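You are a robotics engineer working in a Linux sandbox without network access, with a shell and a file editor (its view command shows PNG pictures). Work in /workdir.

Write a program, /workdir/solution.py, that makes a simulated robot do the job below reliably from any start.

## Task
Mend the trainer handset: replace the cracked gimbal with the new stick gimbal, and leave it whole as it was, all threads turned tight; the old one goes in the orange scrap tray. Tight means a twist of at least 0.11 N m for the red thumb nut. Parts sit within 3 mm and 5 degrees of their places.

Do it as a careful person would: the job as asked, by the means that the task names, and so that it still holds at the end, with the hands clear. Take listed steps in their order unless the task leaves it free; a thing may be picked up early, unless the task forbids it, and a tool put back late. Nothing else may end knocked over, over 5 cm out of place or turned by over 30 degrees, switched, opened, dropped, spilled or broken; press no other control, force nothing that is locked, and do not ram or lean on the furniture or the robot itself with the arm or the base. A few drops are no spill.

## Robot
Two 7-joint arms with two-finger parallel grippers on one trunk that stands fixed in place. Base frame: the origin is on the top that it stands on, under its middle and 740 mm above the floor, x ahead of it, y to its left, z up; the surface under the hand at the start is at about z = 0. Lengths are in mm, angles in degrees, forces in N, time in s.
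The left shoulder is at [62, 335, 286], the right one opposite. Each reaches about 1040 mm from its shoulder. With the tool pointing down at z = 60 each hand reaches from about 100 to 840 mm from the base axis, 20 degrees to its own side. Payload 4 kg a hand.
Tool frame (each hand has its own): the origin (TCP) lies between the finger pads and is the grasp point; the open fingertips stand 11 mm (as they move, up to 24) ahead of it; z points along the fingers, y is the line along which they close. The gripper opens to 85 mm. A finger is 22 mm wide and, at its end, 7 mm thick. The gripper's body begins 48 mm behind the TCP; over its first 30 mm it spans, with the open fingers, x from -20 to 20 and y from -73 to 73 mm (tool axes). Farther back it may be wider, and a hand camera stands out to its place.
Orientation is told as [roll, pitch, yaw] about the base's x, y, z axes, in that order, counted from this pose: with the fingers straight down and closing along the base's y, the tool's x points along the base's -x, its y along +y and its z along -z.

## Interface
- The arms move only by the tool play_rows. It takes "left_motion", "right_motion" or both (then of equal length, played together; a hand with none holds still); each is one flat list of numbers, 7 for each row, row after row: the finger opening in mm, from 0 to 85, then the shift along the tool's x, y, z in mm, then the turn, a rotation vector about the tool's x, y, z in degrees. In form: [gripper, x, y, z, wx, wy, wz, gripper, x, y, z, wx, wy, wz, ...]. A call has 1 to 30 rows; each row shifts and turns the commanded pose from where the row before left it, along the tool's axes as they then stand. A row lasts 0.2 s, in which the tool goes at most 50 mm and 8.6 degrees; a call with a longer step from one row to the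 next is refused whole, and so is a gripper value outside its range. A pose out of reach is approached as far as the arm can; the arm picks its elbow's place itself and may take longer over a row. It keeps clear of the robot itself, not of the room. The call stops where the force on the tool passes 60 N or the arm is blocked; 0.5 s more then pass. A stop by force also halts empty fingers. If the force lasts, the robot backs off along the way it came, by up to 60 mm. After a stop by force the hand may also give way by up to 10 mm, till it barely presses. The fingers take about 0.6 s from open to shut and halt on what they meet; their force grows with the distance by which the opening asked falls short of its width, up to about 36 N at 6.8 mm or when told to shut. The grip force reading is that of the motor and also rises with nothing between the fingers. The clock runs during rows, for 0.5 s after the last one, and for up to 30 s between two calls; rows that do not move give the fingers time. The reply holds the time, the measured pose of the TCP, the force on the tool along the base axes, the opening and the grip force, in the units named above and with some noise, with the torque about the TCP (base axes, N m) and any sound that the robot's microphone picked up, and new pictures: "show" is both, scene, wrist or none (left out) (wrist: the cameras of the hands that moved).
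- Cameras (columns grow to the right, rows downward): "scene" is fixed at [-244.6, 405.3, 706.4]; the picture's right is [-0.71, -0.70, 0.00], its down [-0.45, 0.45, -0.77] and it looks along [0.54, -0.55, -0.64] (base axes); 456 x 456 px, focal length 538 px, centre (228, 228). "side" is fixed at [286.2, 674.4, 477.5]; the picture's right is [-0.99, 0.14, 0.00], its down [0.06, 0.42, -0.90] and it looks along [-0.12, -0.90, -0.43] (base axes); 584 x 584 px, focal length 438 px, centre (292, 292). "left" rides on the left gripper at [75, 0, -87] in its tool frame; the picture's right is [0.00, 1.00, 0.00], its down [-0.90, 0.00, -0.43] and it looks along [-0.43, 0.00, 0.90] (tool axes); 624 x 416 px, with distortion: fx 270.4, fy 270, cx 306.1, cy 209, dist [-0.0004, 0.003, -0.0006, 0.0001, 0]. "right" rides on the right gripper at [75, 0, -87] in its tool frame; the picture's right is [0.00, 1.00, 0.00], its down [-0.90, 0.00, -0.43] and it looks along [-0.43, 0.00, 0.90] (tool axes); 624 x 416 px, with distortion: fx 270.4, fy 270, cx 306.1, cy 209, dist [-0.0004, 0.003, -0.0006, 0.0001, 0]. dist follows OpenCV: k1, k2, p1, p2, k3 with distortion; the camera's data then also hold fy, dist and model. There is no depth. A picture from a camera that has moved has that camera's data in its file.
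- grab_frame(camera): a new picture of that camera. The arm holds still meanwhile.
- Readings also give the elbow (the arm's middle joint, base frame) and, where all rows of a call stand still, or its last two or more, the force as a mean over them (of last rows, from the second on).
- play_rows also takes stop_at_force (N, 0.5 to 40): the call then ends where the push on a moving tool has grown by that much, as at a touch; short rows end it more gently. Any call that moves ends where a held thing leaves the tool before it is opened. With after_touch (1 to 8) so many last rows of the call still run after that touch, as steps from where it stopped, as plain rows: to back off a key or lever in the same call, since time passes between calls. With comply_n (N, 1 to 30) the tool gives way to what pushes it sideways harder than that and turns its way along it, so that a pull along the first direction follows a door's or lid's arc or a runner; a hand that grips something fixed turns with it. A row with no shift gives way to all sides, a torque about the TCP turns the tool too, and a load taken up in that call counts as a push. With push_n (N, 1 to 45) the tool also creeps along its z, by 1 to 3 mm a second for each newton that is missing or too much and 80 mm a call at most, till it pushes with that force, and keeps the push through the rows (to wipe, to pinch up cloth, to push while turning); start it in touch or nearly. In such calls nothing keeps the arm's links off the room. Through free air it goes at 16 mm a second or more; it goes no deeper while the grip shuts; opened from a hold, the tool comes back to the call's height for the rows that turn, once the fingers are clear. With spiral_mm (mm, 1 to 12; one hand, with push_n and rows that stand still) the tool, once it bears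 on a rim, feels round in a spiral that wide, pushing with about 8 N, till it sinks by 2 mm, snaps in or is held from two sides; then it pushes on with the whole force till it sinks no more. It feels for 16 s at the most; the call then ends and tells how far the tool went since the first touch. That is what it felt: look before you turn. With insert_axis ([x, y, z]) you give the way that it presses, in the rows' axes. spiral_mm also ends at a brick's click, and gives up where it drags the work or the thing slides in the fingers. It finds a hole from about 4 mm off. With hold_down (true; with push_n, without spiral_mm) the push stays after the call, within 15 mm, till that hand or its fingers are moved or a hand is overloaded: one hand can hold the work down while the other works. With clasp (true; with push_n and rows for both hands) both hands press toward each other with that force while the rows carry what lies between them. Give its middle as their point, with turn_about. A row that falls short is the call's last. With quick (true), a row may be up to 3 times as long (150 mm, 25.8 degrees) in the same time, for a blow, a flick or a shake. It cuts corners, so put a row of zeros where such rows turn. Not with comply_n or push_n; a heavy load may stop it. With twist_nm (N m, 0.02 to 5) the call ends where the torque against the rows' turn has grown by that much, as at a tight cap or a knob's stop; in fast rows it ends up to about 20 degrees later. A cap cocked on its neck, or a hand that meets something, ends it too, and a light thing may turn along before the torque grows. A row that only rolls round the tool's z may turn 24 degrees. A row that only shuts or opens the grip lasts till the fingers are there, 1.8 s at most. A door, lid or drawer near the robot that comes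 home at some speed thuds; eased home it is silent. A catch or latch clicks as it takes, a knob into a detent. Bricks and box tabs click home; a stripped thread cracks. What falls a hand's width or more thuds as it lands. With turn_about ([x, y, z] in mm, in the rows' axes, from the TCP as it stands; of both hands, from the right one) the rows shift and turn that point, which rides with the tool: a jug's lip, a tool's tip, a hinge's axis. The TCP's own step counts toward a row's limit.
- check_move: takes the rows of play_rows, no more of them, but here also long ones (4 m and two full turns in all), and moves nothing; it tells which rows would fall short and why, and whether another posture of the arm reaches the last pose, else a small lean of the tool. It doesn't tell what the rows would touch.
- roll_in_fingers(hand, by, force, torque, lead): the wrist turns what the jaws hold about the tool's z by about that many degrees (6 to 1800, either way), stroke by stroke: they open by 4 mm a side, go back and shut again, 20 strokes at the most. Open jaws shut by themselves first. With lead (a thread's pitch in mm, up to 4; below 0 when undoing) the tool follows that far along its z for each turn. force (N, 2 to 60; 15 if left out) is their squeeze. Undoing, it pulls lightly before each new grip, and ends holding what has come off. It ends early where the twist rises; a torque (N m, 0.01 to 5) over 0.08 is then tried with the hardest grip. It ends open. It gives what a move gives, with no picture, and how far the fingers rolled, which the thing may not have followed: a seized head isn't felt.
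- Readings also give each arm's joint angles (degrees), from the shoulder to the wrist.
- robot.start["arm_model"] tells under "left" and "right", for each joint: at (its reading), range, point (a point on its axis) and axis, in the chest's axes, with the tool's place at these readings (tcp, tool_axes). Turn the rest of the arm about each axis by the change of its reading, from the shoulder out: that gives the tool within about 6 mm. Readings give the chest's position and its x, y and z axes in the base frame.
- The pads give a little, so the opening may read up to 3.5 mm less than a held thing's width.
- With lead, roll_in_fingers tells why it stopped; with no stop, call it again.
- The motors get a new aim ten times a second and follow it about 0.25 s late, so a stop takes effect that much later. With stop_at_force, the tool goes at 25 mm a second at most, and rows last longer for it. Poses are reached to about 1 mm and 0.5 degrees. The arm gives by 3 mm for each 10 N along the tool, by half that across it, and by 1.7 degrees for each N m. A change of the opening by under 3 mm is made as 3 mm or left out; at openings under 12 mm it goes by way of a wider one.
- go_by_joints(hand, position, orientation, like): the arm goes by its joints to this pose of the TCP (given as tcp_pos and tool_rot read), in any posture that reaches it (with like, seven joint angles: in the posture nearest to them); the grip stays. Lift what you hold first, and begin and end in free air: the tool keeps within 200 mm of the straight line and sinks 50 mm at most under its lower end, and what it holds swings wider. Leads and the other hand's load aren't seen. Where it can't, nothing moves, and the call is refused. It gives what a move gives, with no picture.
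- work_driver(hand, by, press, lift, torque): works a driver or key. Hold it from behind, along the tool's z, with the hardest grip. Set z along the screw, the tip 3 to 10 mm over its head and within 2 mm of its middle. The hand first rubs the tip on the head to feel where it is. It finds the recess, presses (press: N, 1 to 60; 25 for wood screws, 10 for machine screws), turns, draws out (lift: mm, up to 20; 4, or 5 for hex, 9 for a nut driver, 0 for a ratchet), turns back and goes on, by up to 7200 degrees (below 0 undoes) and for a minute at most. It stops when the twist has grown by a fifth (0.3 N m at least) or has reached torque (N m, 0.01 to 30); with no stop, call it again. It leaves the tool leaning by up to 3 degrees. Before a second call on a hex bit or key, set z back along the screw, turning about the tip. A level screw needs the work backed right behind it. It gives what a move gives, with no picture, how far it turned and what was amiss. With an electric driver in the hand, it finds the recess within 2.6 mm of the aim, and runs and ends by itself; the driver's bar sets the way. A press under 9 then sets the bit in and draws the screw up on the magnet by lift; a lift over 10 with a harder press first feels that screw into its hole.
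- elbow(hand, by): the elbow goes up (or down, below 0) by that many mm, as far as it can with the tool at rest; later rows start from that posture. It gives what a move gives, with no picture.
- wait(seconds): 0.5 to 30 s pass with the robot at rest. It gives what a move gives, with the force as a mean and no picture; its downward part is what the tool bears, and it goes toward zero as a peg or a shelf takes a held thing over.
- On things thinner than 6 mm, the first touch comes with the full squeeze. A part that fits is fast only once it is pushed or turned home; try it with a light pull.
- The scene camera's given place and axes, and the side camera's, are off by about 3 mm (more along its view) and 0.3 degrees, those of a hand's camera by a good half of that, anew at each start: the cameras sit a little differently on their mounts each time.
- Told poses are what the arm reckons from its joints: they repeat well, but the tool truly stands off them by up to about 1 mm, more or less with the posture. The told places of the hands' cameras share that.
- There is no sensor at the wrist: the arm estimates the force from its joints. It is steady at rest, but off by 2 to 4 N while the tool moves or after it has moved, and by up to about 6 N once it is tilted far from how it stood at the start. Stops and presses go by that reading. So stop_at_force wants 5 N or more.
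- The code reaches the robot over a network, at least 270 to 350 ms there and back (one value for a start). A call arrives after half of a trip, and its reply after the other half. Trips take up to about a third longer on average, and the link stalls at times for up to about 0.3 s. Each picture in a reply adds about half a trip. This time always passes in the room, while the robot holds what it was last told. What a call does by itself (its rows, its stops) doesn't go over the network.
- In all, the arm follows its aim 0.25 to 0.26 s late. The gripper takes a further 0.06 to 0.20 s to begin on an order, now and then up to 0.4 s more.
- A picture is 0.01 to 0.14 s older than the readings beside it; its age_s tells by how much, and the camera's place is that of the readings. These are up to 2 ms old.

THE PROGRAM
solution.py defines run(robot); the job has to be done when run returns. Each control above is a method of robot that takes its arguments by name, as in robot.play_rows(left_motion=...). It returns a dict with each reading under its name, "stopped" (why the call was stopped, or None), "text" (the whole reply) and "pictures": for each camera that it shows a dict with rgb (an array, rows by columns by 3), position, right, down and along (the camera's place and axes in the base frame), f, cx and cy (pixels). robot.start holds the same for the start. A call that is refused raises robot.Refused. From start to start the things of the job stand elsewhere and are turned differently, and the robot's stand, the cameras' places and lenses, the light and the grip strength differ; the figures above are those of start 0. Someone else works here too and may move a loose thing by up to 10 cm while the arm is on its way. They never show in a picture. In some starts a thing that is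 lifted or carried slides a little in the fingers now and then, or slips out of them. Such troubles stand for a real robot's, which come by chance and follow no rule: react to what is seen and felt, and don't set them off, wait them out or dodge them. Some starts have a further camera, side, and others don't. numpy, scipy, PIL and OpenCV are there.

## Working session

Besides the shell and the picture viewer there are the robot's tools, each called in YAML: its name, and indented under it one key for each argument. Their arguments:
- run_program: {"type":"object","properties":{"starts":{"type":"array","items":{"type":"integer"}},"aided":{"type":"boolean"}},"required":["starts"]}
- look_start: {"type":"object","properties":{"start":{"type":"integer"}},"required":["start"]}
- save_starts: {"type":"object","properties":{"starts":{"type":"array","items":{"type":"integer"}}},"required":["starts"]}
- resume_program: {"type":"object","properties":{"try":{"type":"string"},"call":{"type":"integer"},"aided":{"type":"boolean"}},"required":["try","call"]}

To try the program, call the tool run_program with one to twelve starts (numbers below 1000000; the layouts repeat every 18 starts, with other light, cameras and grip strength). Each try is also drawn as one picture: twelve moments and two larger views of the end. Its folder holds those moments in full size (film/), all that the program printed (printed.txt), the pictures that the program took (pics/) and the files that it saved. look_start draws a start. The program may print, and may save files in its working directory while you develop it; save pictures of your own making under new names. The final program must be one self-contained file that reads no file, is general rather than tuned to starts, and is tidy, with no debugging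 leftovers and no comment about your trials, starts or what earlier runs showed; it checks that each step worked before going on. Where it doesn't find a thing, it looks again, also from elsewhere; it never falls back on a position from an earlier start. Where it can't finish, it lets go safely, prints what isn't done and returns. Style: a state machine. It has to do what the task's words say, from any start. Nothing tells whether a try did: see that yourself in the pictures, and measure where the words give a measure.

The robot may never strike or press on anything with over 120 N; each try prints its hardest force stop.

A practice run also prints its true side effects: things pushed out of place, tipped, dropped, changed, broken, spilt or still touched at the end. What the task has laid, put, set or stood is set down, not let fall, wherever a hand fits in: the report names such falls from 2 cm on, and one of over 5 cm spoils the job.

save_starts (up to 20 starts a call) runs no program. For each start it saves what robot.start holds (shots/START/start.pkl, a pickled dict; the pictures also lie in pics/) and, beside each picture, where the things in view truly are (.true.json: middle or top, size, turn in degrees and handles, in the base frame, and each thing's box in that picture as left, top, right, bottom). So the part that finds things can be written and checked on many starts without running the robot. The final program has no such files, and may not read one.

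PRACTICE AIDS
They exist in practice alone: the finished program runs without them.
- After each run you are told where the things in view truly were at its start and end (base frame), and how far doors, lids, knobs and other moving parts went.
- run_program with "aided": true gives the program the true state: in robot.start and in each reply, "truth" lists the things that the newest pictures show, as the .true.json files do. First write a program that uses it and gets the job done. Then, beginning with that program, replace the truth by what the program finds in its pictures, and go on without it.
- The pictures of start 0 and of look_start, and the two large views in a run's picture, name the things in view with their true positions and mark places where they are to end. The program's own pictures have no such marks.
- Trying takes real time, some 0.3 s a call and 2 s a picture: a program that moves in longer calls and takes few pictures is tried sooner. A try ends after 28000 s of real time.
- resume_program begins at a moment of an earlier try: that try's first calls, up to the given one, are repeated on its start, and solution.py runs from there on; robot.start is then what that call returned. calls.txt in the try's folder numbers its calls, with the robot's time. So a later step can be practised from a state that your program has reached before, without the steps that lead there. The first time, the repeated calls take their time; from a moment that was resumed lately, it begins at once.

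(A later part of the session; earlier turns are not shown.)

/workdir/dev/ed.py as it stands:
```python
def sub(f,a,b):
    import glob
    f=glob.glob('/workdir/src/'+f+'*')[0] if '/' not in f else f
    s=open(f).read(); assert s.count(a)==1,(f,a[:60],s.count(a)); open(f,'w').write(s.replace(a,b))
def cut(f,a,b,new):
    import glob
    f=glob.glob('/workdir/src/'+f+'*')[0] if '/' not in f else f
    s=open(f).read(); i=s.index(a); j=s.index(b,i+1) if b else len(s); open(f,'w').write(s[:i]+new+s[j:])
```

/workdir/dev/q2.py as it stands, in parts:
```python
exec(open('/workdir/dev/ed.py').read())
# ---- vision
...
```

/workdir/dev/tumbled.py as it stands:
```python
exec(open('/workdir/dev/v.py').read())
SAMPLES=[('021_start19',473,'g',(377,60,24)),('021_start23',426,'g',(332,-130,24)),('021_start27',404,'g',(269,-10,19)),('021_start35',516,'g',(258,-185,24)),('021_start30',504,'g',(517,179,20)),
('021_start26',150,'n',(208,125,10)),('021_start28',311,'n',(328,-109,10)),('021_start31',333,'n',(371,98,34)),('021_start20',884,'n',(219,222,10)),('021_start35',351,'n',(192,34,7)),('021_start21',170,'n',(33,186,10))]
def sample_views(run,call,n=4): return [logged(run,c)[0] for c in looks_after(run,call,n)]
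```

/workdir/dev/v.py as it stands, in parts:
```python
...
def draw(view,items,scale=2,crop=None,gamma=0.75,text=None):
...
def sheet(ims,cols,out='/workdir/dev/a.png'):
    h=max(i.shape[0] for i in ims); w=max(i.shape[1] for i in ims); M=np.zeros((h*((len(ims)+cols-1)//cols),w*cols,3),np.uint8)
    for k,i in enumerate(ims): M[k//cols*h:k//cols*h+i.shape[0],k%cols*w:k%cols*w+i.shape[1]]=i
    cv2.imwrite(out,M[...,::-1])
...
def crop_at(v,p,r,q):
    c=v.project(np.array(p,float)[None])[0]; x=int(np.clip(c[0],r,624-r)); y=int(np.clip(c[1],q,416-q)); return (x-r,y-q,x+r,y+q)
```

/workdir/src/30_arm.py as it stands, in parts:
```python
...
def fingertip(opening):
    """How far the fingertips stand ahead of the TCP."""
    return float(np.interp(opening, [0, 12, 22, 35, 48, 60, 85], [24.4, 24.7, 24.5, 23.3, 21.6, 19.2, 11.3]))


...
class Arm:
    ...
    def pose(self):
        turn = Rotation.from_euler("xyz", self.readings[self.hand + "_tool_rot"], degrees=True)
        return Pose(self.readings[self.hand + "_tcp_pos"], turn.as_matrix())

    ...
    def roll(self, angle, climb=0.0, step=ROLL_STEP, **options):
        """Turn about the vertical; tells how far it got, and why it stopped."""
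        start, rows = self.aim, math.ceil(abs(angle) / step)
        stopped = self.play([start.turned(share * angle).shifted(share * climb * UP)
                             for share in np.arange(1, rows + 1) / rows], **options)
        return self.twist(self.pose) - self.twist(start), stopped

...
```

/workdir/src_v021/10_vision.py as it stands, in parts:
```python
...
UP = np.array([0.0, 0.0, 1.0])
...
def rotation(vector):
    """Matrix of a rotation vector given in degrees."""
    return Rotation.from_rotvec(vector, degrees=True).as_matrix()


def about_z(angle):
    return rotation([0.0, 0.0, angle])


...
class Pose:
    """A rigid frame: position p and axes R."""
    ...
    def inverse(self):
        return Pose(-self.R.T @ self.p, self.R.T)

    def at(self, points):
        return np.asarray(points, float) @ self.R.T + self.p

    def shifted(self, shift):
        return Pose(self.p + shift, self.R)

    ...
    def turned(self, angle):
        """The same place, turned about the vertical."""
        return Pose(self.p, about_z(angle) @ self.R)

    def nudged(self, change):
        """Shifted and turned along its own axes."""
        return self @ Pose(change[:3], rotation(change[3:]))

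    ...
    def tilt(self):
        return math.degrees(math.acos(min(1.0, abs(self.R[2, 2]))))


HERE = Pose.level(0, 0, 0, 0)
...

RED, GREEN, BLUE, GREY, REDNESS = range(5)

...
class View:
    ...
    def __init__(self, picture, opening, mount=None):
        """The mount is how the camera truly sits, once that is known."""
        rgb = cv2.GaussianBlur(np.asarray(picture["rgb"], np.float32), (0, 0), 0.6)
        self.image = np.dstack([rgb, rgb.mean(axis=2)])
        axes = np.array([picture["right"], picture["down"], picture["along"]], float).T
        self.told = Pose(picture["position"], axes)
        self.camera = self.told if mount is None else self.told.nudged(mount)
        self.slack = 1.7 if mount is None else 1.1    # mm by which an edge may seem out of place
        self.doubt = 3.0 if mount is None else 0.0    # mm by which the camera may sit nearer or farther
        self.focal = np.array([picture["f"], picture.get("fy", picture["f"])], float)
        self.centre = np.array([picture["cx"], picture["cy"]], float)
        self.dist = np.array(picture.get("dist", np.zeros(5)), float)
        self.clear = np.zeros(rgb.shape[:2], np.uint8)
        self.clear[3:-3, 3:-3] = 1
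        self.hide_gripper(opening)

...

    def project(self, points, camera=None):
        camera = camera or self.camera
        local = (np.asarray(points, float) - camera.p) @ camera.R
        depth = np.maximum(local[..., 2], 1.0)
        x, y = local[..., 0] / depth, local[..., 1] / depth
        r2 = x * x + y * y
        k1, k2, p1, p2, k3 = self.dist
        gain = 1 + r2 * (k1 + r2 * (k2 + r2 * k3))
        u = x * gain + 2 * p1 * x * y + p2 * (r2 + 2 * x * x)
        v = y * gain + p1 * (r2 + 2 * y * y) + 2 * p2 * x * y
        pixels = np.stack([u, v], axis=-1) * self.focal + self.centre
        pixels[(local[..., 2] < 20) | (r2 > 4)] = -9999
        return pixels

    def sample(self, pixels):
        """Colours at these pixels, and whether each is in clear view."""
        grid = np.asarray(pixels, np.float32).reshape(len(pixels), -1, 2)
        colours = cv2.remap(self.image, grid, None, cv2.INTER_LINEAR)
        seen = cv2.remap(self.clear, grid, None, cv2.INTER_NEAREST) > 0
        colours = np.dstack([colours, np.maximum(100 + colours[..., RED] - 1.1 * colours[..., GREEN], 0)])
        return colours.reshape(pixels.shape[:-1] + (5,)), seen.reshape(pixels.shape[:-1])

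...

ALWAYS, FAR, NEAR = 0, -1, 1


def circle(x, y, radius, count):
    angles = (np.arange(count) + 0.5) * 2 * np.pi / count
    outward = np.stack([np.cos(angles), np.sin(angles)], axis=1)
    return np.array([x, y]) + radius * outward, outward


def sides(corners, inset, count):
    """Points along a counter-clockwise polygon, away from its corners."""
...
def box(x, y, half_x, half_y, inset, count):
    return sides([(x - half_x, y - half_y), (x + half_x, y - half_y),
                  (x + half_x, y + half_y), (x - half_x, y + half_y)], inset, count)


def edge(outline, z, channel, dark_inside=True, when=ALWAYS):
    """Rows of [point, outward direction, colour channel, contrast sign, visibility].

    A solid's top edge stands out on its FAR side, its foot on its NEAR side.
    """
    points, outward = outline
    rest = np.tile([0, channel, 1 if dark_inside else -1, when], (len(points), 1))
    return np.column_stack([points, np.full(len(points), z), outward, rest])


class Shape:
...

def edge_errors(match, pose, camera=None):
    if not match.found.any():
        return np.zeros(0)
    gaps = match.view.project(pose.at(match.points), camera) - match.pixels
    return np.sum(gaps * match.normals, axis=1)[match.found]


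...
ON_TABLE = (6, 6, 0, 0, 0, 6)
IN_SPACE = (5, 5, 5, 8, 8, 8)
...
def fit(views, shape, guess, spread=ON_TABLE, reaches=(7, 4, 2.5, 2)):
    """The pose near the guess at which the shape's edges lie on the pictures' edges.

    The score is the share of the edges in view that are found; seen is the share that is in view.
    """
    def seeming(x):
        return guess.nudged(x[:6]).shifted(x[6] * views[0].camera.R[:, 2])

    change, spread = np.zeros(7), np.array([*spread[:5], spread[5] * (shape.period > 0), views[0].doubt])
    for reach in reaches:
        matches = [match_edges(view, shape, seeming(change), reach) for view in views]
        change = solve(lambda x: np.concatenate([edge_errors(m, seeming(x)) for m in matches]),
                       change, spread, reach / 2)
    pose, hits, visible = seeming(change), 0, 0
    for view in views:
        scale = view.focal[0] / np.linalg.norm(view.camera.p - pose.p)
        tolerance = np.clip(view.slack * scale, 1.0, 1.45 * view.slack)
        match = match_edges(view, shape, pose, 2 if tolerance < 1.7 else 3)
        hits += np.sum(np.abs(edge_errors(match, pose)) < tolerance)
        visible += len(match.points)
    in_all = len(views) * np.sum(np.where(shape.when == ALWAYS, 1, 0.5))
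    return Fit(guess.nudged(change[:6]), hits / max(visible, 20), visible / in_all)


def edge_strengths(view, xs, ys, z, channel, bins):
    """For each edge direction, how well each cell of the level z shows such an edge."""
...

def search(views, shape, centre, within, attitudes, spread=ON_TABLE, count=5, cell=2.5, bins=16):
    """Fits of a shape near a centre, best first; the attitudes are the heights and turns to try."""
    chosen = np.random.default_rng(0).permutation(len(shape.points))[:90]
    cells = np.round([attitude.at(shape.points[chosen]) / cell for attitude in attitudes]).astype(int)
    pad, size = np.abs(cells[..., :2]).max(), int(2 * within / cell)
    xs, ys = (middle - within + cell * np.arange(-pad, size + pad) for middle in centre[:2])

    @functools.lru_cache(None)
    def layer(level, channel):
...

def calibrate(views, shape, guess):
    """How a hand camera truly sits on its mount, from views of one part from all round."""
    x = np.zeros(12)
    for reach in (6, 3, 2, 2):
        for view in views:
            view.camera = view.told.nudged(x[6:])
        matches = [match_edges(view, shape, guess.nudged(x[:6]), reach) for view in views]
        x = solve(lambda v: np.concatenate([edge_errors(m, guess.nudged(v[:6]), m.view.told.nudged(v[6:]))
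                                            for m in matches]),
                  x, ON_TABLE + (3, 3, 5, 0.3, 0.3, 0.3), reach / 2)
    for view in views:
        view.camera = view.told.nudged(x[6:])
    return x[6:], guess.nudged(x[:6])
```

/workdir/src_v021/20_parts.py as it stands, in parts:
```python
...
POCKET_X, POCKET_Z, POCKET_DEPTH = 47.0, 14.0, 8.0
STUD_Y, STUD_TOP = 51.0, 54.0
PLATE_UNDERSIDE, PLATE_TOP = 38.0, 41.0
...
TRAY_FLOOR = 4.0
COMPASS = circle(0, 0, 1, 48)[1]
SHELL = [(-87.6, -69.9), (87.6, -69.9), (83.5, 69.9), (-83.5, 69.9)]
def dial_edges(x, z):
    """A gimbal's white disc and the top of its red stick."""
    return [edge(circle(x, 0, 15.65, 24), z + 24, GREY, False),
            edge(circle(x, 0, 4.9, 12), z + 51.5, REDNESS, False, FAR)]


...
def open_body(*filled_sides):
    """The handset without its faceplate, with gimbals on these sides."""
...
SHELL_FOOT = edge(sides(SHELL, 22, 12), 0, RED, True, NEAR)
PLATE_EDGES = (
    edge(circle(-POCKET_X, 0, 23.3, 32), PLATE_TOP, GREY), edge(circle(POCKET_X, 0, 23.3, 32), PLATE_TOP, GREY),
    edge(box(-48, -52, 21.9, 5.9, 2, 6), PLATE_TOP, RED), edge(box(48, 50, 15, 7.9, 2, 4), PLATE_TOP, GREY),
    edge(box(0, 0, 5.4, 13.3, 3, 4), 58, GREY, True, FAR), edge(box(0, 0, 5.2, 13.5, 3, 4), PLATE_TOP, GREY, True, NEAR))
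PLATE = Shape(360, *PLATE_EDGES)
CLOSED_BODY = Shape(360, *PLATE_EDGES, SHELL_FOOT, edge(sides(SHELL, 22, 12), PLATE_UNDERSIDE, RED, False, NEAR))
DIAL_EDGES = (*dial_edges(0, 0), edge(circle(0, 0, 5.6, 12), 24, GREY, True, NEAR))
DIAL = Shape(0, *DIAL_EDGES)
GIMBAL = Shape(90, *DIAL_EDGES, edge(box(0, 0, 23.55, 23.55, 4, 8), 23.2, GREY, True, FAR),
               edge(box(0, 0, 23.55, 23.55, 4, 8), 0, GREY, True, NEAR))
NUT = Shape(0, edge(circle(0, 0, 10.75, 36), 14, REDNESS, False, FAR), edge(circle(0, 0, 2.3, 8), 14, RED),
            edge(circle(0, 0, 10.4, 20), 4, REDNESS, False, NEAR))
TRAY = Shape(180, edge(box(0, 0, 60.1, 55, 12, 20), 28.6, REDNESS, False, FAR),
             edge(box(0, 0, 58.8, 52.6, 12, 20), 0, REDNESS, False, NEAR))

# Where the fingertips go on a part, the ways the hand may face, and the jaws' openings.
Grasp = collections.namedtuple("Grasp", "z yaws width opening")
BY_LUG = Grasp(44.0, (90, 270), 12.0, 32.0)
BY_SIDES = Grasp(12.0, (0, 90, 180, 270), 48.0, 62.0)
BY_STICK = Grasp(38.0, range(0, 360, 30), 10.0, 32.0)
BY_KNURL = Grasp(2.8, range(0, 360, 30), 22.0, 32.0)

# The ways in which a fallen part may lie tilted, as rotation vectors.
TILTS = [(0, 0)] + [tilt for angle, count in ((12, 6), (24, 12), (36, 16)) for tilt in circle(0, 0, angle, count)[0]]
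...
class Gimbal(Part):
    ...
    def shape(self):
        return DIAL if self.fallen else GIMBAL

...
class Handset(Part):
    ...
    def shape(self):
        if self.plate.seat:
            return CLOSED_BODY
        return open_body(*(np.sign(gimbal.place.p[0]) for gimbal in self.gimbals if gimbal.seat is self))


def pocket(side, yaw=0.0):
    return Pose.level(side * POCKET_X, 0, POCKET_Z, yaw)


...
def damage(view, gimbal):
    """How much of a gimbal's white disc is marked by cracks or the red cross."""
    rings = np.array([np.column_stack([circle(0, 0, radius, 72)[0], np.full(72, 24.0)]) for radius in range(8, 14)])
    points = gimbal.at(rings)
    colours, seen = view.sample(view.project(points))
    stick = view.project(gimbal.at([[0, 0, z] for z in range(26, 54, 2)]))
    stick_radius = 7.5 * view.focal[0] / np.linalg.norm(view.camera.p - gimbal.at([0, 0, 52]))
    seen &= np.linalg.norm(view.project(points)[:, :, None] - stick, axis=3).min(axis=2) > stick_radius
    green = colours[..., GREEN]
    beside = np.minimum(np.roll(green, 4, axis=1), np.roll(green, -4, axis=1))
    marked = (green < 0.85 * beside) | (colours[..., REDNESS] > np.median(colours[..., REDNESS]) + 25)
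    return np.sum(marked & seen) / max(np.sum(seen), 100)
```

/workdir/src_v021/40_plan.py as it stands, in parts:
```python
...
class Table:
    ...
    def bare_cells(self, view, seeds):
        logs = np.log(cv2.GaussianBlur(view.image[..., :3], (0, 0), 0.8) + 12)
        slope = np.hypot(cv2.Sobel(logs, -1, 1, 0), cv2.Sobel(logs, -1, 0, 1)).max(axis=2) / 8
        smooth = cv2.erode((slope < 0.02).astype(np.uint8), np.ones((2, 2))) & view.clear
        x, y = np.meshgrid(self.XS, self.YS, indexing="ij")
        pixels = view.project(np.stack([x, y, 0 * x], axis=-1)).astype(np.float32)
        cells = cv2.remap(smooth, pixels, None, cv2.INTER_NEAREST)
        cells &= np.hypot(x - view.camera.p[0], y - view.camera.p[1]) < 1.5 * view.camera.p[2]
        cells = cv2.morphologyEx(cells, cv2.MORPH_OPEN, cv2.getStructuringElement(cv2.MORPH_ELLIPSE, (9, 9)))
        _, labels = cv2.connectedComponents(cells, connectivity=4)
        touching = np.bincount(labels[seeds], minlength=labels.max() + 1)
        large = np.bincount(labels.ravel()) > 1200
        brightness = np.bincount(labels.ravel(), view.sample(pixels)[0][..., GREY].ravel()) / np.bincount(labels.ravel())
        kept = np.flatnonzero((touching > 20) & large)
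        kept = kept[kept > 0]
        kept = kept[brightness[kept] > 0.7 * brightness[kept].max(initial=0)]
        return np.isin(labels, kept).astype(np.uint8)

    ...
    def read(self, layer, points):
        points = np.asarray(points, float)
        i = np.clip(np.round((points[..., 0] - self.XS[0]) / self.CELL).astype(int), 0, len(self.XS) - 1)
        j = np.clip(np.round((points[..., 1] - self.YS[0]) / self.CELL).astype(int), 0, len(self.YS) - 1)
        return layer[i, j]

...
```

View /workdir/dev/a.png

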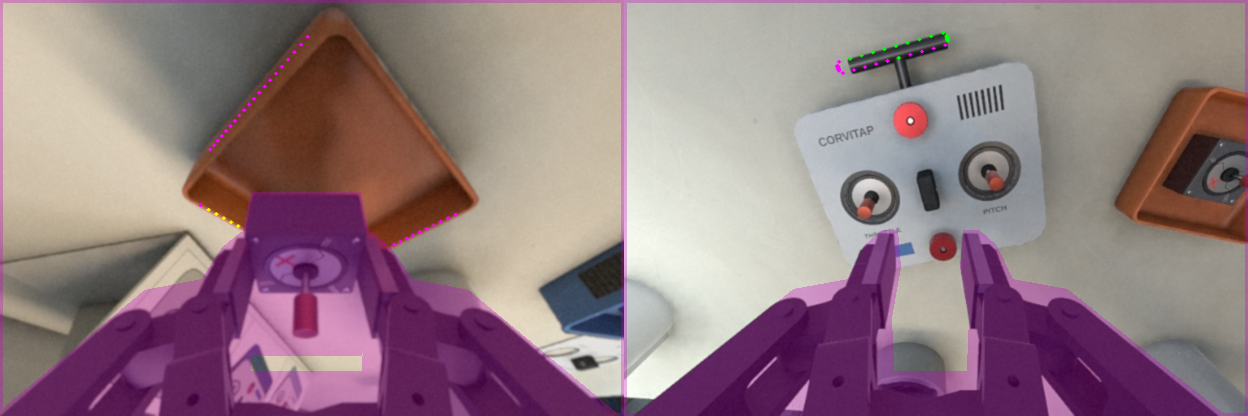

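```bash
cd /workdir && python dev/t_fits.py 022 > /tmp/fits_old.txt 2>&1; cat /tmp/fits_old.txt; cat > /tmp/e.py <<'EOF'
exec(open('/workdir/dev/ed.py').read())
sub('10','math.acos(min(1.0, abs(self.R[2, 2])))','math.acos(np.clip(self.R[2, 2], -1, 1))')
sub('10','RED, GREEN, BLUE, GREY, REDNESS = range(5)','RED, GREEN, BLUE, GREY, BRIGHTEST, REDNESS = range(6)')
sub('10','self.image = np.dstack([rgb, rgb.mean(axis=2)])','self.image = rgb')
sub('10','''        colours = np.dstack([colours, np.maximum(100 + colours[..., RED] - 1.1 * colours[..., GREEN], 0)])
        return colours.reshape(pixels.shape[:-1] + (5,)), seen.reshape(pixels.shape[:-1])''',
'''        red, green, blue = np.moveaxis(colours, 2, 0)
        colours = np.dstack([colours, (red + green + blue) / 3, np.maximum(red, blue), np.maximum(100 + red - 1.1 * green, 0)])
        return colours.reshape(pixels.shape[:-1] + (-1,)), seen.reshape(pixels.shape[:-1])''')
sub('40','view.image[..., :3]','view.image')
cut('10','ALWAYS, FAR, NEAR = 0, -1, 1','def circle','''MARK, FAR, NEAR = 0, 1, -1    # on a top face; a top edge, which stands out on its far side; a foot


''')
cut('10','def edge(outline','def edge_errors','''def at_level(points, z):
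    return np.column_stack([points, np.full(len(points), z)])


def prism(corners, bottom, top):
    """An upright convex solid, given by its corners."""
    return np.vstack([at_level(corners, bottom), at_level(corners, top)])


def block(x, y, half_x, half_y, bottom, top):
    return prism([(x + i * half_x, y + j * half_y) for i in (-1, 1) for j in (-1, 1)], bottom, top)


def drum(x, y, radius, bottom, top):
    return prism(circle(x, y, radius, 12)[0], bottom, top)


def edge_rows(*columns):
    """Rows of point, outward direction, tangent, two face normals, colour channel and contrast sign."""
    return np.hstack([np.broadcast_to(column, (len(columns[0]), np.shape(column)[-1])) for column in columns])


def edge(outline, z, channel, dark_inside=True, kind=MARK):
    """A level edge."""
    outward = at_level(outline[1], 0)
    faces = (outward, kind * UP) if kind else (UP, 0 * UP)
    return edge_rows(at_level(outline[0], z), outward + kind * UP, np.cross(UP, outward), *faces,
                     [channel, 1 if dark_inside else -1])


def flanks(radius, count, heights, channel, dark_inside=True):
    """The upright edges of a regular prism, of which two stand out at a time."""
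    points, outward = circle(0, 0, radius, count)
    outward = at_level(outward, 0)
    faces = [outward @ about_z(side * 180 / count) for side in (-1, 1)]
    return np.vstack([edge_rows(at_level(points, z), outward, UP, *faces, [channel, 1 if dark_inside else -1])
                      for z in heights])


class Shape:
    """The edges by which a part is known, in the part's own frame."""

    def __init__(self, period, *edges, solids=()):
        """The solids, the main one first, hide one another's outlines."""
        rows = np.vstack(edges)
        self.period, self.solids = period, solids
        self.points, self.outward, self.tangents = rows[:, :3], rows[:, 3:6], rows[:, 6:9]
        self.faces, self.channel, self.sign = rows[:, 9:15].reshape(-1, 2, 3), rows[:, 15].astype(int), rows[:, 16]
        self.radius = np.hypot(rows[:, 0], rows[:, 1]).max()
        self.middle = solids[0].mean(axis=0) if solids else self.points.mean(axis=0) * UP
        self.lookalikes = [HERE] + [HERE.turned(180)] * (period == 360)

    def yaws(self, near, within=180.0):
        """The turns about the vertical that a search has to try."""
        half = min(within, self.period / 2)
        return near + np.arange(-half, half + 1, 4.0 if self.radius > 40 else 10.0)

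    def shown(self, view, pose):
        """Which edge points stand out: one of their faces is toward the camera, and the other is not."""
        sight = pose.inverse().at(view.camera.p) - self.points
        facing = np.sum(self.faces * sight[:, None], axis=2) / np.linalg.norm(sight, axis=1, keepdims=True)
        shown = (facing.min(axis=1) < 0.02) & (facing.max(axis=1) > 0.12)
        for solid in self.solids:
            shown &= ~(self.faces[:, 1].any(axis=1) & view.covers(pose.at(solid), pose.at(self.points)))
        return shown


Match = collections.namedtuple("Match", "view points pixels normals found shown")
Fit = collections.namedtuple("Fit", "pose score seen")


def across(tangents, outward):
    """Unit normals to tangents in a plane, on their outward side."""
    normals = np.stack([tangents[:, 1], -tangents[:, 0]], axis=1)
    normals /= np.linalg.norm(normals, axis=1, keepdims=True) + 1e-9
    return normals * np.sign(np.sum(normals * outward[:, :2], axis=1))[:, None]


def match_edges(view, shape, pose, reach):
    """Look for each visible edge point within reach pixels across the edge."""
    pixels, along, out = view.project(pose.at([shape.points, shape.points + shape.tangents, shape.points + shape.outward]))
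    normals = across(along - pixels, out - pixels)
    steps = np.arange(-reach - 1.5, reach + 1.6, 0.5)
    colours, seen = view.sample(pixels[:, None] + steps[None, :, None] * normals[:, None])
    index = np.arange(len(pixels))
    values = colours[index, :, shape.channel]
    slope = (values[:, 4:] - values[:, :-4]) * shape.sign[:, None]
    slope *= seen[:, 4:] & seen[:, :-4]
    contrast = slope / (values[:, 4:] + values[:, :-4] + 30)
    inner, offsets = slope[:, 1:-1], steps[3:-3]
    peak = (inner >= slope[:, :-2]) & (inner > slope[:, 2:]) & (inner > 4) & (contrast[:, 1:-1] > 0.035)
    merit = peak * np.sqrt(np.abs(contrast[:, 1:-1])) * np.exp(-0.5 * (offsets / reach) ** 2)
    best = merit.argmax(axis=1)
    a, b, c = (slope[index, best + k] for k in range(3))
    offset = offsets[best] + 0.25 * (a - c) / np.minimum(a - 2 * b + c, -1e-6)
    middle, shown = len(steps) // 2, shape.shown(view, pose)
    visible = seen[:, middle - 3:middle + 4].all(axis=1) & shown
    found = merit[index, best] > 0
    pixels = pixels + (offset * found)[:, None] * normals
    return Match(view, shape.points[visible], pixels[visible], normals[visible], found[visible], shown.sum())


''')
sub('10','''    def project(self, points, camera=None):''','''    def covers(self, body, points):
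        """Which points lie well inside the outline of a convex body."""
        corners = cv2.convexHull(self.project(body).astype(np.float32))[:, 0]
        outward = across(np.roll(corners, -1, axis=0) - corners, corners - corners.mean(axis=0))
        return np.max(self.project(points) @ outward.T - np.sum(corners * outward, axis=1), axis=1) < -1.2

    def project(self, points, camera=None):''')
sub('10','pose, hits, visible = seeming(change), 0, 0','pose, hits, visible, shown = seeming(change), 0, 0, 0')
sub('10','''        visible += len(match.points)
    in_all = len(views) * np.sum(np.where(shape.when == ALWAYS, 1, 0.5))
    return Fit(guess.nudged(change[:6]), hits / max(visible, 20), visible / in_all)''','''        visible, shown = visible + len(match.points), shown + match.shown
    return Fit(guess.nudged(change[:6]), hits / max(visible, 20), visible / max(shown, 1))''')
cut('10','def search(','def calibrate','''def template(shape, attitude, cell, bins):
    """Cell, level, channel and direction of edge points that may stand out from above."""
    tangents, upward = shape.tangents @ attitude.R.T, shape.faces @ attitude.R[2]
    brighter = across(tangents, shape.outward @ attitude.R.T) * shape.sign[:, None]
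    directions = np.round(np.arctan2(brighter[:, 1], brighter[:, 0]) * bins / (2 * np.pi)) % bins
    rows = np.column_stack([np.round(attitude.at(shape.points) / cell), shape.channel, directions]).astype(int)
    rows = rows[(np.abs(tangents[:, 2]) < 0.7) & (upward.min(axis=1) < 0.25) & (upward.max(axis=1) > -0.25)
                & ((upward[:, 0] > 0.5) | shape.faces[:, 1].any(axis=1))]
    return rows[np.unique(np.linspace(0, len(rows) - 1, 90).astype(int))]


def search(views, shape, centre, within, attitudes, spread=ON_TABLE, count=5, cell=2.5, bins=16):
    """Fits of a shape near a centre, best first; the attitudes are the heights and turns to try."""
    attitudes = [attitude.shifted(-attitude.at(shape.middle) * [1, 1, 0]) for attitude in attitudes]
    templates = [template(shape, attitude, cell, bins) for attitude in attitudes]
    pad, size = max(np.abs(rows[:, :2]).max() for rows in templates), int(2 * within / cell)
    xs, ys = (middle - within + cell * np.arange(-pad, size + pad) for middle in centre[:2])

    @functools.lru_cache(None)
    def layer(level, channel):
        return sum(edge_strengths(view, xs, ys, level * cell, channel, bins) for view in views)

    best, best_index = np.zeros((size, size), np.float32), np.zeros((size, size), int)
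    for index, rows in enumerate(templates):
        total = np.zeros_like(best)
        for i, j, level, channel, direction in (rows + [pad, pad, 0, 0, 0]).tolist():
            total += layer(level, channel)[direction, i:i + size, j:j + size]
        total /= len(rows) + 10
        best_index[total > best] = index
        best = np.maximum(best, total)
    fits = []
    for _ in range(count):
        i, j = np.unravel_index(best.argmax(), best.shape)
        guess = attitudes[best_index[i, j]].shifted([xs[i + pad], ys[j + pad], 0])
        reach = np.clip(round(4 * views[0].focal[0] / np.linalg.norm(views[0].camera.p - guess.p)), 4, 8)
        for lookalike in shape.lookalikes:
            found = fit(views, shape, guess @ lookalike, spread, (reach, 3, 2, 2))
            fits.append(found._replace(score=found.score * min(1.0, found.seen / 0.4)))
        cv2.circle(best, (int(j), int(i)), int(min(15, shape.radius) / cell), 0, -1)
    return sorted(fits, key=lambda f: -f.score)


''')
sub('20','''GIMBAL = Shape(90, *DIAL_EDGES, edge(box(0, 0, 23.55, 23.55, 4, 8), 23.2, GREY, True, FAR),
               edge(box(0, 0, 23.55, 23.55, 4, 8), 0, GREY, True, NEAR))
NUT = Shape(0, edge(circle(0, 0, 10.75, 36), 14, REDNESS, False, FAR), edge(circle(0, 0, 2.3, 8), 14, RED),
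            edge(circle(0, 0, 10.4, 20), 4, REDNESS, False, NEAR))
''','''GIMBAL = Shape(90, *DIAL_EDGES, edge(box(0, 0, 23.55, 23.55, 4, 8), 23.2, BRIGHTEST, True, FAR),
               edge(box(0, 0, 23.55, 23.55, 4, 8), 0, BRIGHTEST, True, NEAR),
               flanks(33.2, 4, (4, 9, 14, 19), BRIGHTEST), flanks(4.9, 12, (40, 43, 46, 49), REDNESS, False),
               solids=[block(0, 0, 23.55, 23.55, 0, 23.2)])
NUT = Shape(0, edge(circle(0, 0, 10.75, 36), 14, REDNESS, False, FAR), edge(circle(0, 0, 2.3, 8), 14, RED),
            edge(circle(0, 0, 10.4, 28), 4, REDNESS, False, NEAR), flanks(10.8, 12, (6.5, 9, 11.5), REDNESS, False),
            edge(circle(0, 0, 5.5, 20), 0, REDNESS, False, NEAR), flanks(5.5, 12, (1, 2.5), REDNESS, False),
            solids=[drum(0, 0, 10.6, 4, 14), drum(0, 0, 5.5, 0, 8)])
''')
EOF
python /tmp/e.py && grep -n "ALWAYS\|\.when" src/* ; python dev/t_fits.py 022
```

```text
BODY               n 34 old min 0.83 med 0.92 | new med 0.92 37:365=0.83 47:417=0.83 40:371=0.83 | dmax 0.1 yaw 0.0 seen 0.67
BODY_past          n 48 old min 0.76 med 0.88 | new med 0.90 47:429=0.78 39:403=0.79 43:394=0.80 | dmax 0.1 yaw 0.1 seen 0.14
BODY_raw           n  2 old min 0.85 med 0.89 | new med 0.89 46:339=0.85 46:337=0.92 | dmax 0.1 yaw 0.0 seen 0.69
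CLOSED             n609 old min 0.79 med 0.95 | new med 0.95 42:707=0.79 37:655=0.80 42:656=0.80 | dmax 0.3 yaw 0.1 seen 0.32
CLOSED3d           n  5 old min 0.87 med 0.90 | new med 0.90 45:324=0.89 47:332=0.89 44:644=0.90 | dmax 0.1 yaw 0.1 seen 0.37
CLOSED_past        n  9 old min 0.90 med 0.94 | new med 0.94 43:534=0.88 37:580=0.90 40:538=0.91 | dmax 0.1 yaw 0.0 seen 0.36
CLOSED_raw         n  5 old min 0.97 med 0.99 | new med 0.98 43:12=0.97 40:13=0.97 37:12=0.98 | dmax 0.1 yaw 0.0 seen 0.63
DIAL3d             n 20 old min 0.91 med 0.94 | new med 0.94 36:411=0.91 40:335=0.91 41:350=0.94 | dmax 1.6 yaw 0.0 seen 0.94
DIAL3d_raw         n  4 old min 0.94 med 0.98 | new med 0.99 47:395=0.94 38:415=0.97 46:354=1.00 | dmax 0.9 yaw 0.0 seen 0.94
GIMBAL             n 45 old min 0.88 med 0.97 | new med 0.97 45:389=0.88 36:432=0.92 46:361=0.92 | dmax 0.2 yaw 0.3 seen 0.78
GIMBAL3d           n 64 old min 0.61 med 0.85 | new med 0.86 39:325=0.63 36:400=0.65 42:420=0.65 | dmax 0.5 yaw 10.3 seen 0.76
GIMBAL3d_raw       n 15 old min 0.72 med 0.92 | new med 0.92 46:343=0.72 46:348=0.72 47:389=0.75 | dmax 0.6 yaw 0.7 seen 0.76
GIMBAL_raw         n 13 old min 0.91 med 0.95 | new med 0.95 38:398=0.91 39:339=0.94 47:380=0.94 | dmax 0.1 yaw 0.1 seen 0.97
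NUT                n 76 old min 0.80 med 0.85 | new med 0.85 47:573=0.80 40:401=0.80 41:158=0.81 | dmax 0.3 yaw 0.0 seen 0.69
NUT3d              n140 old min 0.75 med 0.97 | new med 0.97 36:776=0.60 43:658=0.60 37:719=0.71 | dmax 2.1 yaw 0.0 seen 0.33
PLATE              n 47 old min 0.92 med 0.99 | new med 0.99 43:387=0.92 41:355=0.93 37:412=0.95 | dmax 0.4 yaw 0.1 seen 0.67
PLATE3d            n 66 old min 0.83 med 0.95 | new med 0.95 36:377=0.25 36:383=0.34 36:379=0.36 | dmax 7.0 yaw 3.6 seen 0.59
TRAY               n  8 old min 0.62 med 1.00 | new med 1.00 44:332=0.62 36:411=1.00 41:330=1.00 | dmax 0.0 yaw 0.0 seen 0.75
TRAY_past          n 15 old min 0.58 med 1.00 | new med 1.00 44:326=0.58 36:403=1.00 36:405=1.00 | dmax 0.1 yaw 0.0 seen 0.34
TRAY_past_raw      n  7 old min 0.60 med 1.00 | new med 1.00 38:407=0.60 46:346=1.00 46:348=1.00 | dmax 0.3 yaw 0.4 seen 0.15
TRAY_raw           n  4 old min 1.00 med 1.00 | new med 1.00 38:415=1.00 46:354=1.00 39:354=1.00 | dmax 0.0 yaw 0.0 seen 0.75
BODY               n 34 old min 0.83 med 0.92 | new med 0.92 37:365=0.83 47:417=0.83 40:371=0.83 | dmax 0.1 yaw 0.0 seen 0.66
BODY_past          n 48 old min 0.76 med 0.88 | new med 0.90 47:429=0.78 39:403=0.79 43:394=0.80 | dmax 0.1 yaw 0.1 seen 0.14
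BODY_raw           n  2 old min 0.85 med 0.89 | new med 0.89 46:339=0.85 46:337=0.92 | dmax 0.1 yaw 0.0 seen 0.68
CLOSED             n609 old min 0.79 med 0.95 | new med 0.95 42:707=0.79 37:655=0.80 42:656=0.80 | dmax 0.3 yaw 0.1 seen 0.37
CLOSED3d           n  5 old min 0.87 med 0.90 | new med 0.90 45:324=0.89 47:332=0.89 44:644=0.90 | dmax 0.1 yaw 0.1 seen 0.44
CLOSED_past        n  9 old min 0.90 med 0.94 | new med 0.94 43:534=0.88 37:580=0.90 40:538=0.91 | dmax 0.1 yaw 0.0 seen 0.44
CLOSED_raw         n  5 old min 0.97 med 0.99 | new med 0.98 43:12=0.97 40:13=0.97 37:12=0.98 | dmax 0.1 yaw 0.0 seen 0.88
DIAL3d             n 20 old min 0.91 med 0.94 | new med 0.94 36:411=0.91 40:335=0.91 41:350=0.94 | dmax 1.6 yaw 0.0 seen 1.00
DIAL3d_raw         n  4 old min 0.94 med 0.98 | new med 0.99 47:395=0.94 38:415=0.97 46:354=1.00 | dmax 0.9 yaw 0.0 seen 1.00
GIMBAL             n 45 old min 0.88 med 0.97 | new med 0.97 45:389=0.89 46:361=0.91 36:432=0.93 | dmax 0.2 yaw 0.3 seen 0.82
GIMBAL3d           n 64 old min 0.61 med 0.85 | new med 0.90 42:420=0.54 44:321=0.55 40:324=0.55 | dmax 2.4 yaw 7.7 seen 0.81
GIMBAL3d_raw       n 15 old min 0.72 med 0.92 | new med 0.93 46:343=0.67 46:348=0.82 47:389=0.84 | dmax 0.8 yaw 0.6 seen 0.79
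GIMBAL_raw         n 13 old min 0.91 med 0.95 | new med 0.94 38:398=0.92 38:375=0.94 38:418=0.94 | dmax 0.2 yaw 0.2 seen 1.00
NUT                n 76 old min 0.80 med 0.85 | new med 0.81 41:374=0.76 43:405=0.76 37:569=0.76 | dmax 0.3 yaw 0.0 seen 0.60
NUT3d              n140 old min 0.75 med 0.97 | new med 0.97 37:719=0.68 43:658=0.70 39:682=0.73 | dmax 2.6 yaw 0.0 seen 0.37
PLATE              n 47 old min 0.92 med 0.99 | new med 0.99 43:387=0.92 41:355=0.93 37:412=0.95 | dmax 0.4 yaw 0.1 seen 0.67
PLATE3d            n 66 old min 0.83 med 0.95 | new med 0.95 36:377=0.25 36:383=0.34 36:379=0.36 | dmax 7.0 yaw 3.6 seen 0.59
TRAY               n  8 old min 0.62 med 1.00 | new med 1.00 44:332=0.62 36:411=1.00 41:330=1.00 | dmax 0.0 yaw 0.0 seen 1.00
TRAY_past          n 15 old min 0.58 med 1.00 | new med 1.00 44:326=0.58 36:403=1.00 36:405=1.00 | dmax 0.1 yaw 0.0 seen 0.45
TRAY_past_raw      n  7 old min 0.60 med 1.00 | new med 1.00 38:407=0.60 46:346=1.00 46:348=1.00 | dmax 0.3 yaw 0.4 seen 0.30
TRAY_raw           n  4 old min 1.00 med 1.00 | new med 1.00 38:415=1.00 46:354=1.00 39:354=1.00 | dmax 0.0 yaw 0.0 seen 1.00
```

```bash
cd /workdir && cat > /tmp/e.py <<'EOF'
exec(open('/workdir/dev/ed.py').read())
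sub('10','''    def __init__(self, period, *edges, solids=()):
        """The solids, the main one first, hide one another's outlines."""''','''    def __init__(self, period, *edges, solids=(), lookalike=None):
        """The solids, the main one first, hide one another's edges; turned by the lookalike it seems much the same."""''')
sub('10','''        self.lookalikes = [HERE] + [HERE.turned(180)] * (period == 360)
''','''        self.guises = [HERE]
        if lookalike:
            self.guises.append(Pose(self.middle - rotation(lookalike) @ self.middle, rotation(lookalike)))
''')
sub('10','''        for lookalike in shape.lookalikes:
            found = fit(views, shape, guess @ lookalike,''','''        for guise in shape.guises:
            found = fit(views, shape, guess @ guise,''')
cut('20','PLATE = Shape(360','# Where the fingertips','''PLATE = Shape(360, *PLATE_EDGES, lookalike=(0, 0, 180))
CLOSED_BODY = Shape(360, *PLATE_EDGES, SHELL_FOOT, edge(sides(SHELL, 22, 12), PLATE_UNDERSIDE, RED, False, NEAR),
                    lookalike=(0, 0, 180))
TRAY = Shape(180, edge(box(0, 0, 60.1, 55, 12, 20), 28.6, REDNESS, False, FAR),
             edge(box(0, 0, 58.8, 52.6, 12, 20), 0, REDNESS, False, NEAR), lookalike=(0, 0, 90))

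DIAL_EDGES = (*dial_edges(0, 0), edge(circle(0, 0, 5.6, 12), 24, GREY, True, NEAR))
CASE = box(0, 0, 23.55, 23.55, 4, 8)
DIAL = Shape(0, *DIAL_EDGES)
GIMBAL = Shape(90, *DIAL_EDGES, edge(CASE, 23.2, GREY, True, FAR), edge(CASE, 0, GREY, True, NEAR))
TUMBLED_GIMBAL = Shape(
    90, *dial_edges(0, 0), edge(CASE, 23.2, BRIGHTEST, True, FAR), edge(CASE, 0, BRIGHTEST, True, NEAR),
    flanks(33.2, 4, (4, 9, 14, 19), BRIGHTEST), flanks(4.9, 12, (40, 43, 46, 49), REDNESS, False),
    solids=[block(0, 0, 23.55, 23.55, 0, 23.2)], lookalike=(180, 0, 0))

NUT_TOP = edge(circle(0, 0, 10.75, 36), 14, REDNESS, False, FAR), edge(circle(0, 0, 2.3, 8), 14, RED)
NUT = Shape(0, *NUT_TOP, edge(circle(0, 0, 10.4, 20), 4, REDNESS, False, NEAR))
TUMBLED_NUT = Shape(
    0, *NUT_TOP, edge(circle(0, 0, 10.6, 36), 4, REDNESS, False, NEAR), flanks(10.8, 12, (6.5, 9, 11.5), REDNESS, False),
    edge(circle(0, 0, 5.5, 24), 0, REDNESS, False, NEAR), flanks(5.5, 12, (1, 2.5), REDNESS, False),
    edge(circle(0, 0, 2.3, 8), 0, RED, kind=UNDERMARK),
    solids=[drum(0, 0, 10.6, 4, 14), drum(0, 0, 5.5, 0, 8)], lookalike=(180, 0, 0))

''')
cut('10','MARK, FAR, NEAR =','def circle','''# Kinds of level edge: the faces that meet there, as shares of its outward direction and of the vertical.
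MARK = (0, 1), (0, 0)
UNDERMARK = (0, -1), (0, 0)
FAR = (1, 0), (0, 1)      # a solid's top edge, which stands out on its far side
NEAR = (1, 0), (0, -1)    # its foot, which stands out on the near side


''')
sub('10','''    faces = (outward, kind * UP) if kind else (UP, 0 * UP)
    return edge_rows(at_level(outline[0], z), outward + kind * UP, np.cross(UP, outward), *faces,
''','''    faces = [out * outward + up * UP for out, up in kind]
    return edge_rows(at_level(outline[0], z), outward + faces[1], np.cross(UP, outward), *faces,
''')
sub('10','''        self.radius = np.hypot(rows[:, 0], rows[:, 1]).max()
''','''        self.marks = ~self.faces[:, 1].any(axis=1)
        self.radius = np.hypot(rows[:, 0], rows[:, 1]).max()
''')
sub('10','shown &= ~(self.faces[:, 1].any(axis=1) & view.covers(pose.at(solid), pose.at(self.points)))','shown &= self.marks | ~view.covers(pose.at(solid), pose.at(self.points))')
sub('10','''    rows = rows[(np.abs(tangents[:, 2]) < 0.7) & (upward.min(axis=1) < 0.25) & (upward.max(axis=1) > -0.25)
                & ((upward[:, 0] > 0.5) | shape.faces[:, 1].any(axis=1))]
''','''    outlines = (upward.min(axis=1) < 0.25) & (upward.max(axis=1) > -0.25)
    rows = rows[np.where(shape.marks, upward[:, 0] > 0.5, outlines) & (np.abs(tangents[:, 2]) < 0.7)]
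''')
cut('20','# The ways in which a fallen','def pocket(','''MAX_LEAN = 40.0      # of a hand near the table
ASKEW = 45.0         # tilt beyond which a part has tumbled


def tilted(tilts, spins=(0,), step=12.0):
    """Turns that tilt a part by these angles toward all sides, each after these spins about its own axis."""
    return [about_z(toward) @ rotation([0, tilt, 0]) @ about_z(spin) for tilt in tilts for spin in spins
            for toward in np.linspace(0, 360, math.ceil(360 / step * math.sin(math.radians(tilt))) or 1, endpoint=False)]


def distance_to(solid, points):
    """How far points are outside an upright convex solid."""
    beside = np.max(points[:, :2] @ COMPASS.T - np.max(solid[:, :2] @ COMPASS.T, axis=0), axis=1)
    return np.max([beside, points[:, 2] - solid[:, 2].max(), solid[:, 2].min() - points[:, 2]], axis=0)


class Part:
    """A thing on the table, and where it was last seen."""

    shape = grasp = solids = None
    windows = ()      # outlines through which the camera sees
    traps = ()        # discs (x, y, radius) in which a small thing would lie out of reach
    tumbles = False

    def __init__(self, name):
        self.name = name
        self.hull = np.vstack(self.solids)
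        self.underside, self.top = self.hull[:, 2].min(), self.hull[:, 2].max()
        self.radius = np.hypot(self.hull[:, 0], self.hull[:, 1]).max()
        self.seat = None        # the part that it is fitted to or lies in
        self.place = None       # its pose on that part, else on the table
        self.missing = False    # it is not where it was last seen
        self.fallen = False     # it may lie any way, on or against another part
        self.strayed = HERE     # how it has been moved by others

    @property
    def pose(self):
        return self.seat.pose @ self.place if self.seat else self.place

    def put(self, place, seat=None):
        self.seat, self.place = seat, place

    def extent(self, pose=None):
        """How far it reaches toward each point of the compass."""
        return np.max((pose or self.pose).at(self.hull)[:, :2] @ COMPASS.T, axis=0)

    def gap(self, other, pose=None):
        """Its distance from another part, seen from above."""
        return np.max(-self.extent(pose) - np.roll(other.extent(), len(COMPASS) // 2))

    def clearance(self, points):
        """How far these points stay from it."""
        return min(distance_to(solid, self.pose.inverse().at(points)).min() for solid in self.solids)

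    def hold(self, yaw, lean=0.0, aside=0.0):
        """The hand's pose, in the part's frame, for a grasp; from far round, the fingertips just pass its middle."""
        if abs(lean) <= MAX_LEAN:
            tips, deeper = (self.grasp.z + 11 * math.sin(math.radians(abs(lean)))) * UP, 0.0
        else:
            tips, deeper = self.shape.middle, 2.5
        return Pose(tips, about_z(yaw) @ rotation([0, lean, 0])).nudged(
            [aside, 0, fingertip(self.grasp.width) - deeper, 0, 0, 0])

    def holds(self, leans=(0,), asides=(0,)):
        return [self.hold(*values) for values in itertools.product(self.grasp.yaws, leans, asides)]

    def usable(self, holds):
        """These holds, or the only ones that there is room for where it is now."""
        return holds

    def on_table(self, x, y, yaw):
        return Pose.level(x, y, -self.underside, yaw)

    def height(self, pose=None):
        """How high its lowest point is."""
        return (pose or self.pose).at(self.hull)[:, 2].min()

    def resting_at(self, pose, height):
        return pose.shifted((height - self.height(pose)) * UP)

    def stands_on_table(self):
        return abs(self.height()) < 3 and self.radius * math.sin(math.radians(min(90, self.pose.tilt))) < 3

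    def lying(self, turns, highest):
        return [self.resting_at(Pose(HERE.p, turn), height) for turn in turns for height in range(0, highest + 1, 5)]

    def ways_to_lie(self):
        """Shapes by which to know it after a fall, each with the heights and turns at which it may rest."""
        leans = [rotation([*lean, 0]) for tilt in (0, 12, 24, 36) for lean in circle(0, 0, tilt, tilt // 2 or 1)[0]]
        turns = [lean @ about_z(yaw) for lean in leans for yaw in self.shape.yaws(self.pose.yaw, 32)]
        return [(self.shape, self.lying(turns, 65))]


class Plate(Part):
    shape, grasp = PLATE, BY_LUG
    solids = [prism(SHELL, PLATE_UNDERSIDE, PLATE_TOP), block(0, 0, 6, 14, PLATE_TOP, 58)]
    windows = [at_level(circle(side * POCKET_X, 0, 22, 16)[0], PLATE_TOP) for side in (-1, 1)]


class Tray(Part):
    shape = TRAY
    solids = [block(0, 0, 60, 55, 0, TRAY_FLOOR),
              *(block(side * 57, 0, 3, 55, 0, 30) for side in (-1, 1)),
              *(block(0, side * 52, 60, 3, 0, 30) for side in (-1, 1))]


class Nut(Part):
    grasp, tumbles = BY_KNURL, True
    solids = [drum(0, 0, 11.3, 4, 14), drum(0, 0, 5.5, 0, 4)]

    @property
    def shape(self):
        return TUMBLED_NUT if self.fallen else NUT

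    def ways_to_lie(self):
        return [(TUMBLED_NUT, self.lying(tilted((0, 22, 45, 68, 90), step=22), 50))]


class Gimbal(Part):
    """Fallen among dark things, its case may be neither seen nor reached; then the dial and the stick serve."""

    tumbles = True
    solids = [block(0, 0, 24, 24, 0, 24), drum(0, 0, 5, 24, 52)]

    @property
    def shape(self):
        if not self.fallen:
            return GIMBAL
        return DIAL if self.pose.tilt < ASKEW else TUMBLED_GIMBAL

    @property
    def grasp(self):
        return BY_STICK if self.shape is DIAL else BY_SIDES

    def usable(self, holds):
        return [self.hold(0), self.hold(180)] if self.seat else holds

    def ways_to_lie(self):
        return [(DIAL, self.lying(tilted((0, 13, 26, 39)), 55)),
                (TUMBLED_GIMBAL, self.lying(tilted((30, 53, 72, 90), (0, 30, 60)), 35))]


class Handset(Part):
    """Its looks change with what is fitted to it."""

    grasp = BY_LUG
    solids = [prism(SHELL, 0, POCKET_Z + POCKET_DEPTH), block(0, 93, 37, 4, 20, 32), block(0, 80, 4, 10, 20, 32),
              *(block(side * 82, 0, 4, 66, 0, PLATE_UNDERSIDE) for side in (-1, 1)),
              *(block(0, side * 66, 82, 4, 0, PLATE_UNDERSIDE) for side in (-1, 1)),
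              *(drum(0, side * STUD_Y, 4, 0, STUD_TOP) for side in (-1, 1))]
    traps = [(side * 20, 88, 26) for side in (-1, 1)]

    def __init__(self, name, plate, gimbals):
        super().__init__(name)
        self.plate, self.gimbals = plate, gimbals

    @property
    def shape(self):
        if self.plate.seat:
            return CLOSED_BODY
        return open_body(*(np.sign(gimbal.place.p[0]) for gimbal in self.gimbals if gimbal.seat is self))


''')
sub('20','rings = np.array([np.column_stack([circle(0, 0, radius, 72)[0], np.full(72, 24.0)]) for radius in range(8, 14)])','rings = [at_level(circle(0, 0, radius, 72)[0], 24) for radius in range(8, 14)]')
EOF
python /tmp/e.py && cat > /tmp/a.py <<'EOF'
exec(open('/workdir/dev/tumbled.py').read())
from multiprocessing import Pool
def one(s):
    run,call,k,p=s; vs=sample_views(run,call); part=(Gimbal if k=='g' else Nut)(''); part.put(HERE); part.fallen=True
    t=time.time(); near=np.array(p)+[30,-20,0]
    F=sorted(((f,sh) for sh,ways in part.ways_to_lie() for f in search(vs,sh,near,110,ways,IN_SPACE,count=8)),key=lambda x:-x[0].score)
    line='%s %s %.0fs'%(run[4:],p,time.time()-t)
    for f,sh in F[:4]: line+=' | %s%s t%.0f h%.0f s%.2f'%('D' if sh is DIAL else '',np.round(f.pose.at([0,0,26 if k=='g' else 7])).astype(int),f.pose.tilt,part.height(f.pose),f.score)
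    return line,[draw(v,[(F[0][1],F[0][0].pose)],2 if k=='g' else 4,crop_at(v,p,*((60,42) if k=='g' else (30,21))),text=run[4:]) for v in vs]
R=Pool(2).map(one,SAMPLES)
for l,_ in R: print(l)
sheet(sum((r[1] for r in R),[]),8)
EOF
python /tmp/a.py
```

```text
start19 (377, 60, 24) 4s | [377  60  23] t91 h-1 s0.96 | [352  46  24] t90 h-0 s0.45 | [379  55  24] t89 h-8 s0.38 | D[295 -47  35] t43 h-1 s0.30
start23 (332, -130, 24) 4s | [ 331 -130   24] t91 h-0 s0.84 | [ 354 -149   24] t90 h-0 s0.59 | [242 -76  14] t135 h-8 s0.29 | [286 -42  21] t161 h-5 s0.28
start27 (269, -10, 19) 3s | [269 -19  25] t99 h2 s0.49 | [ 189 -116   11] t157 h-15 s0.37 | [ 252 -112   12] t147 h-12 s0.35 | [262 -47  30] t81 h2 s0.30
start35 (258, -185, 24) 3s | [ 257 -185   24] t91 h-0 s0.78 | [ 283 -198   25] t90 h0 s0.53 | [224 -96  19] t142 h-5 s0.41 | [ 232 -112   42] t38 h1 s0.25
start30 (517, 179, 20) 3s | [513 180  21] t113 h-1 s0.57 | D[516  99  34] t37 h-2 s0.43 | [518 183  11] t154 h-14 s0.39 | [489 190  32] t67 h-0 s0.38
start26 (208, 125, 10) 1s | [323  61  50] t58 h39 s0.66 | [321  61  49] t105 h37 s0.66 | [320  62  52] t120 h39 s0.65 | [325  60  47] t63 h36 s0.63
start28 (328, -109, 10) 1s | [272 -53  49] t88 h38 s0.42 | [275 -50  49] t92 h37 s0.41 | [267 -49  50] t86 h39 s0.39 | [274 -51  47] t86 h36 s0.39
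start31 (371, 98, 34) 1s | [372  98  34] t59 h23 s0.84 | [371 101  36] t121 h22 s0.71 | [376 100  20] t93 h8 s0.35 | [380 103  19] t78 h7 s0.29
start20 (219, 222, 10) 1s | [217 223  10] t79 h-1 s0.33 | [210 230  39] t101 h27 s0.33 | [216 220  12] t100 h0 s0.27 | [308 238  31] t75 h20 s0.27
start35 (192, 34, 7) 1s | [192  37  11] t54 h0 s0.69 | [192  40  13] t129 h-0 s0.60 | [149 -51  44] t148 h32 s0.45 | [151 -47  47] t41 h37 s0.41
start21 (33, 186, 10) 1s | [ 44 183  39] t160 h29 s0.36 | [169 128  54] t120 h41 s0.35 | [145 230  48] t92 h37 s0.29 | [152 249  27] t91 h15 s0.28
```

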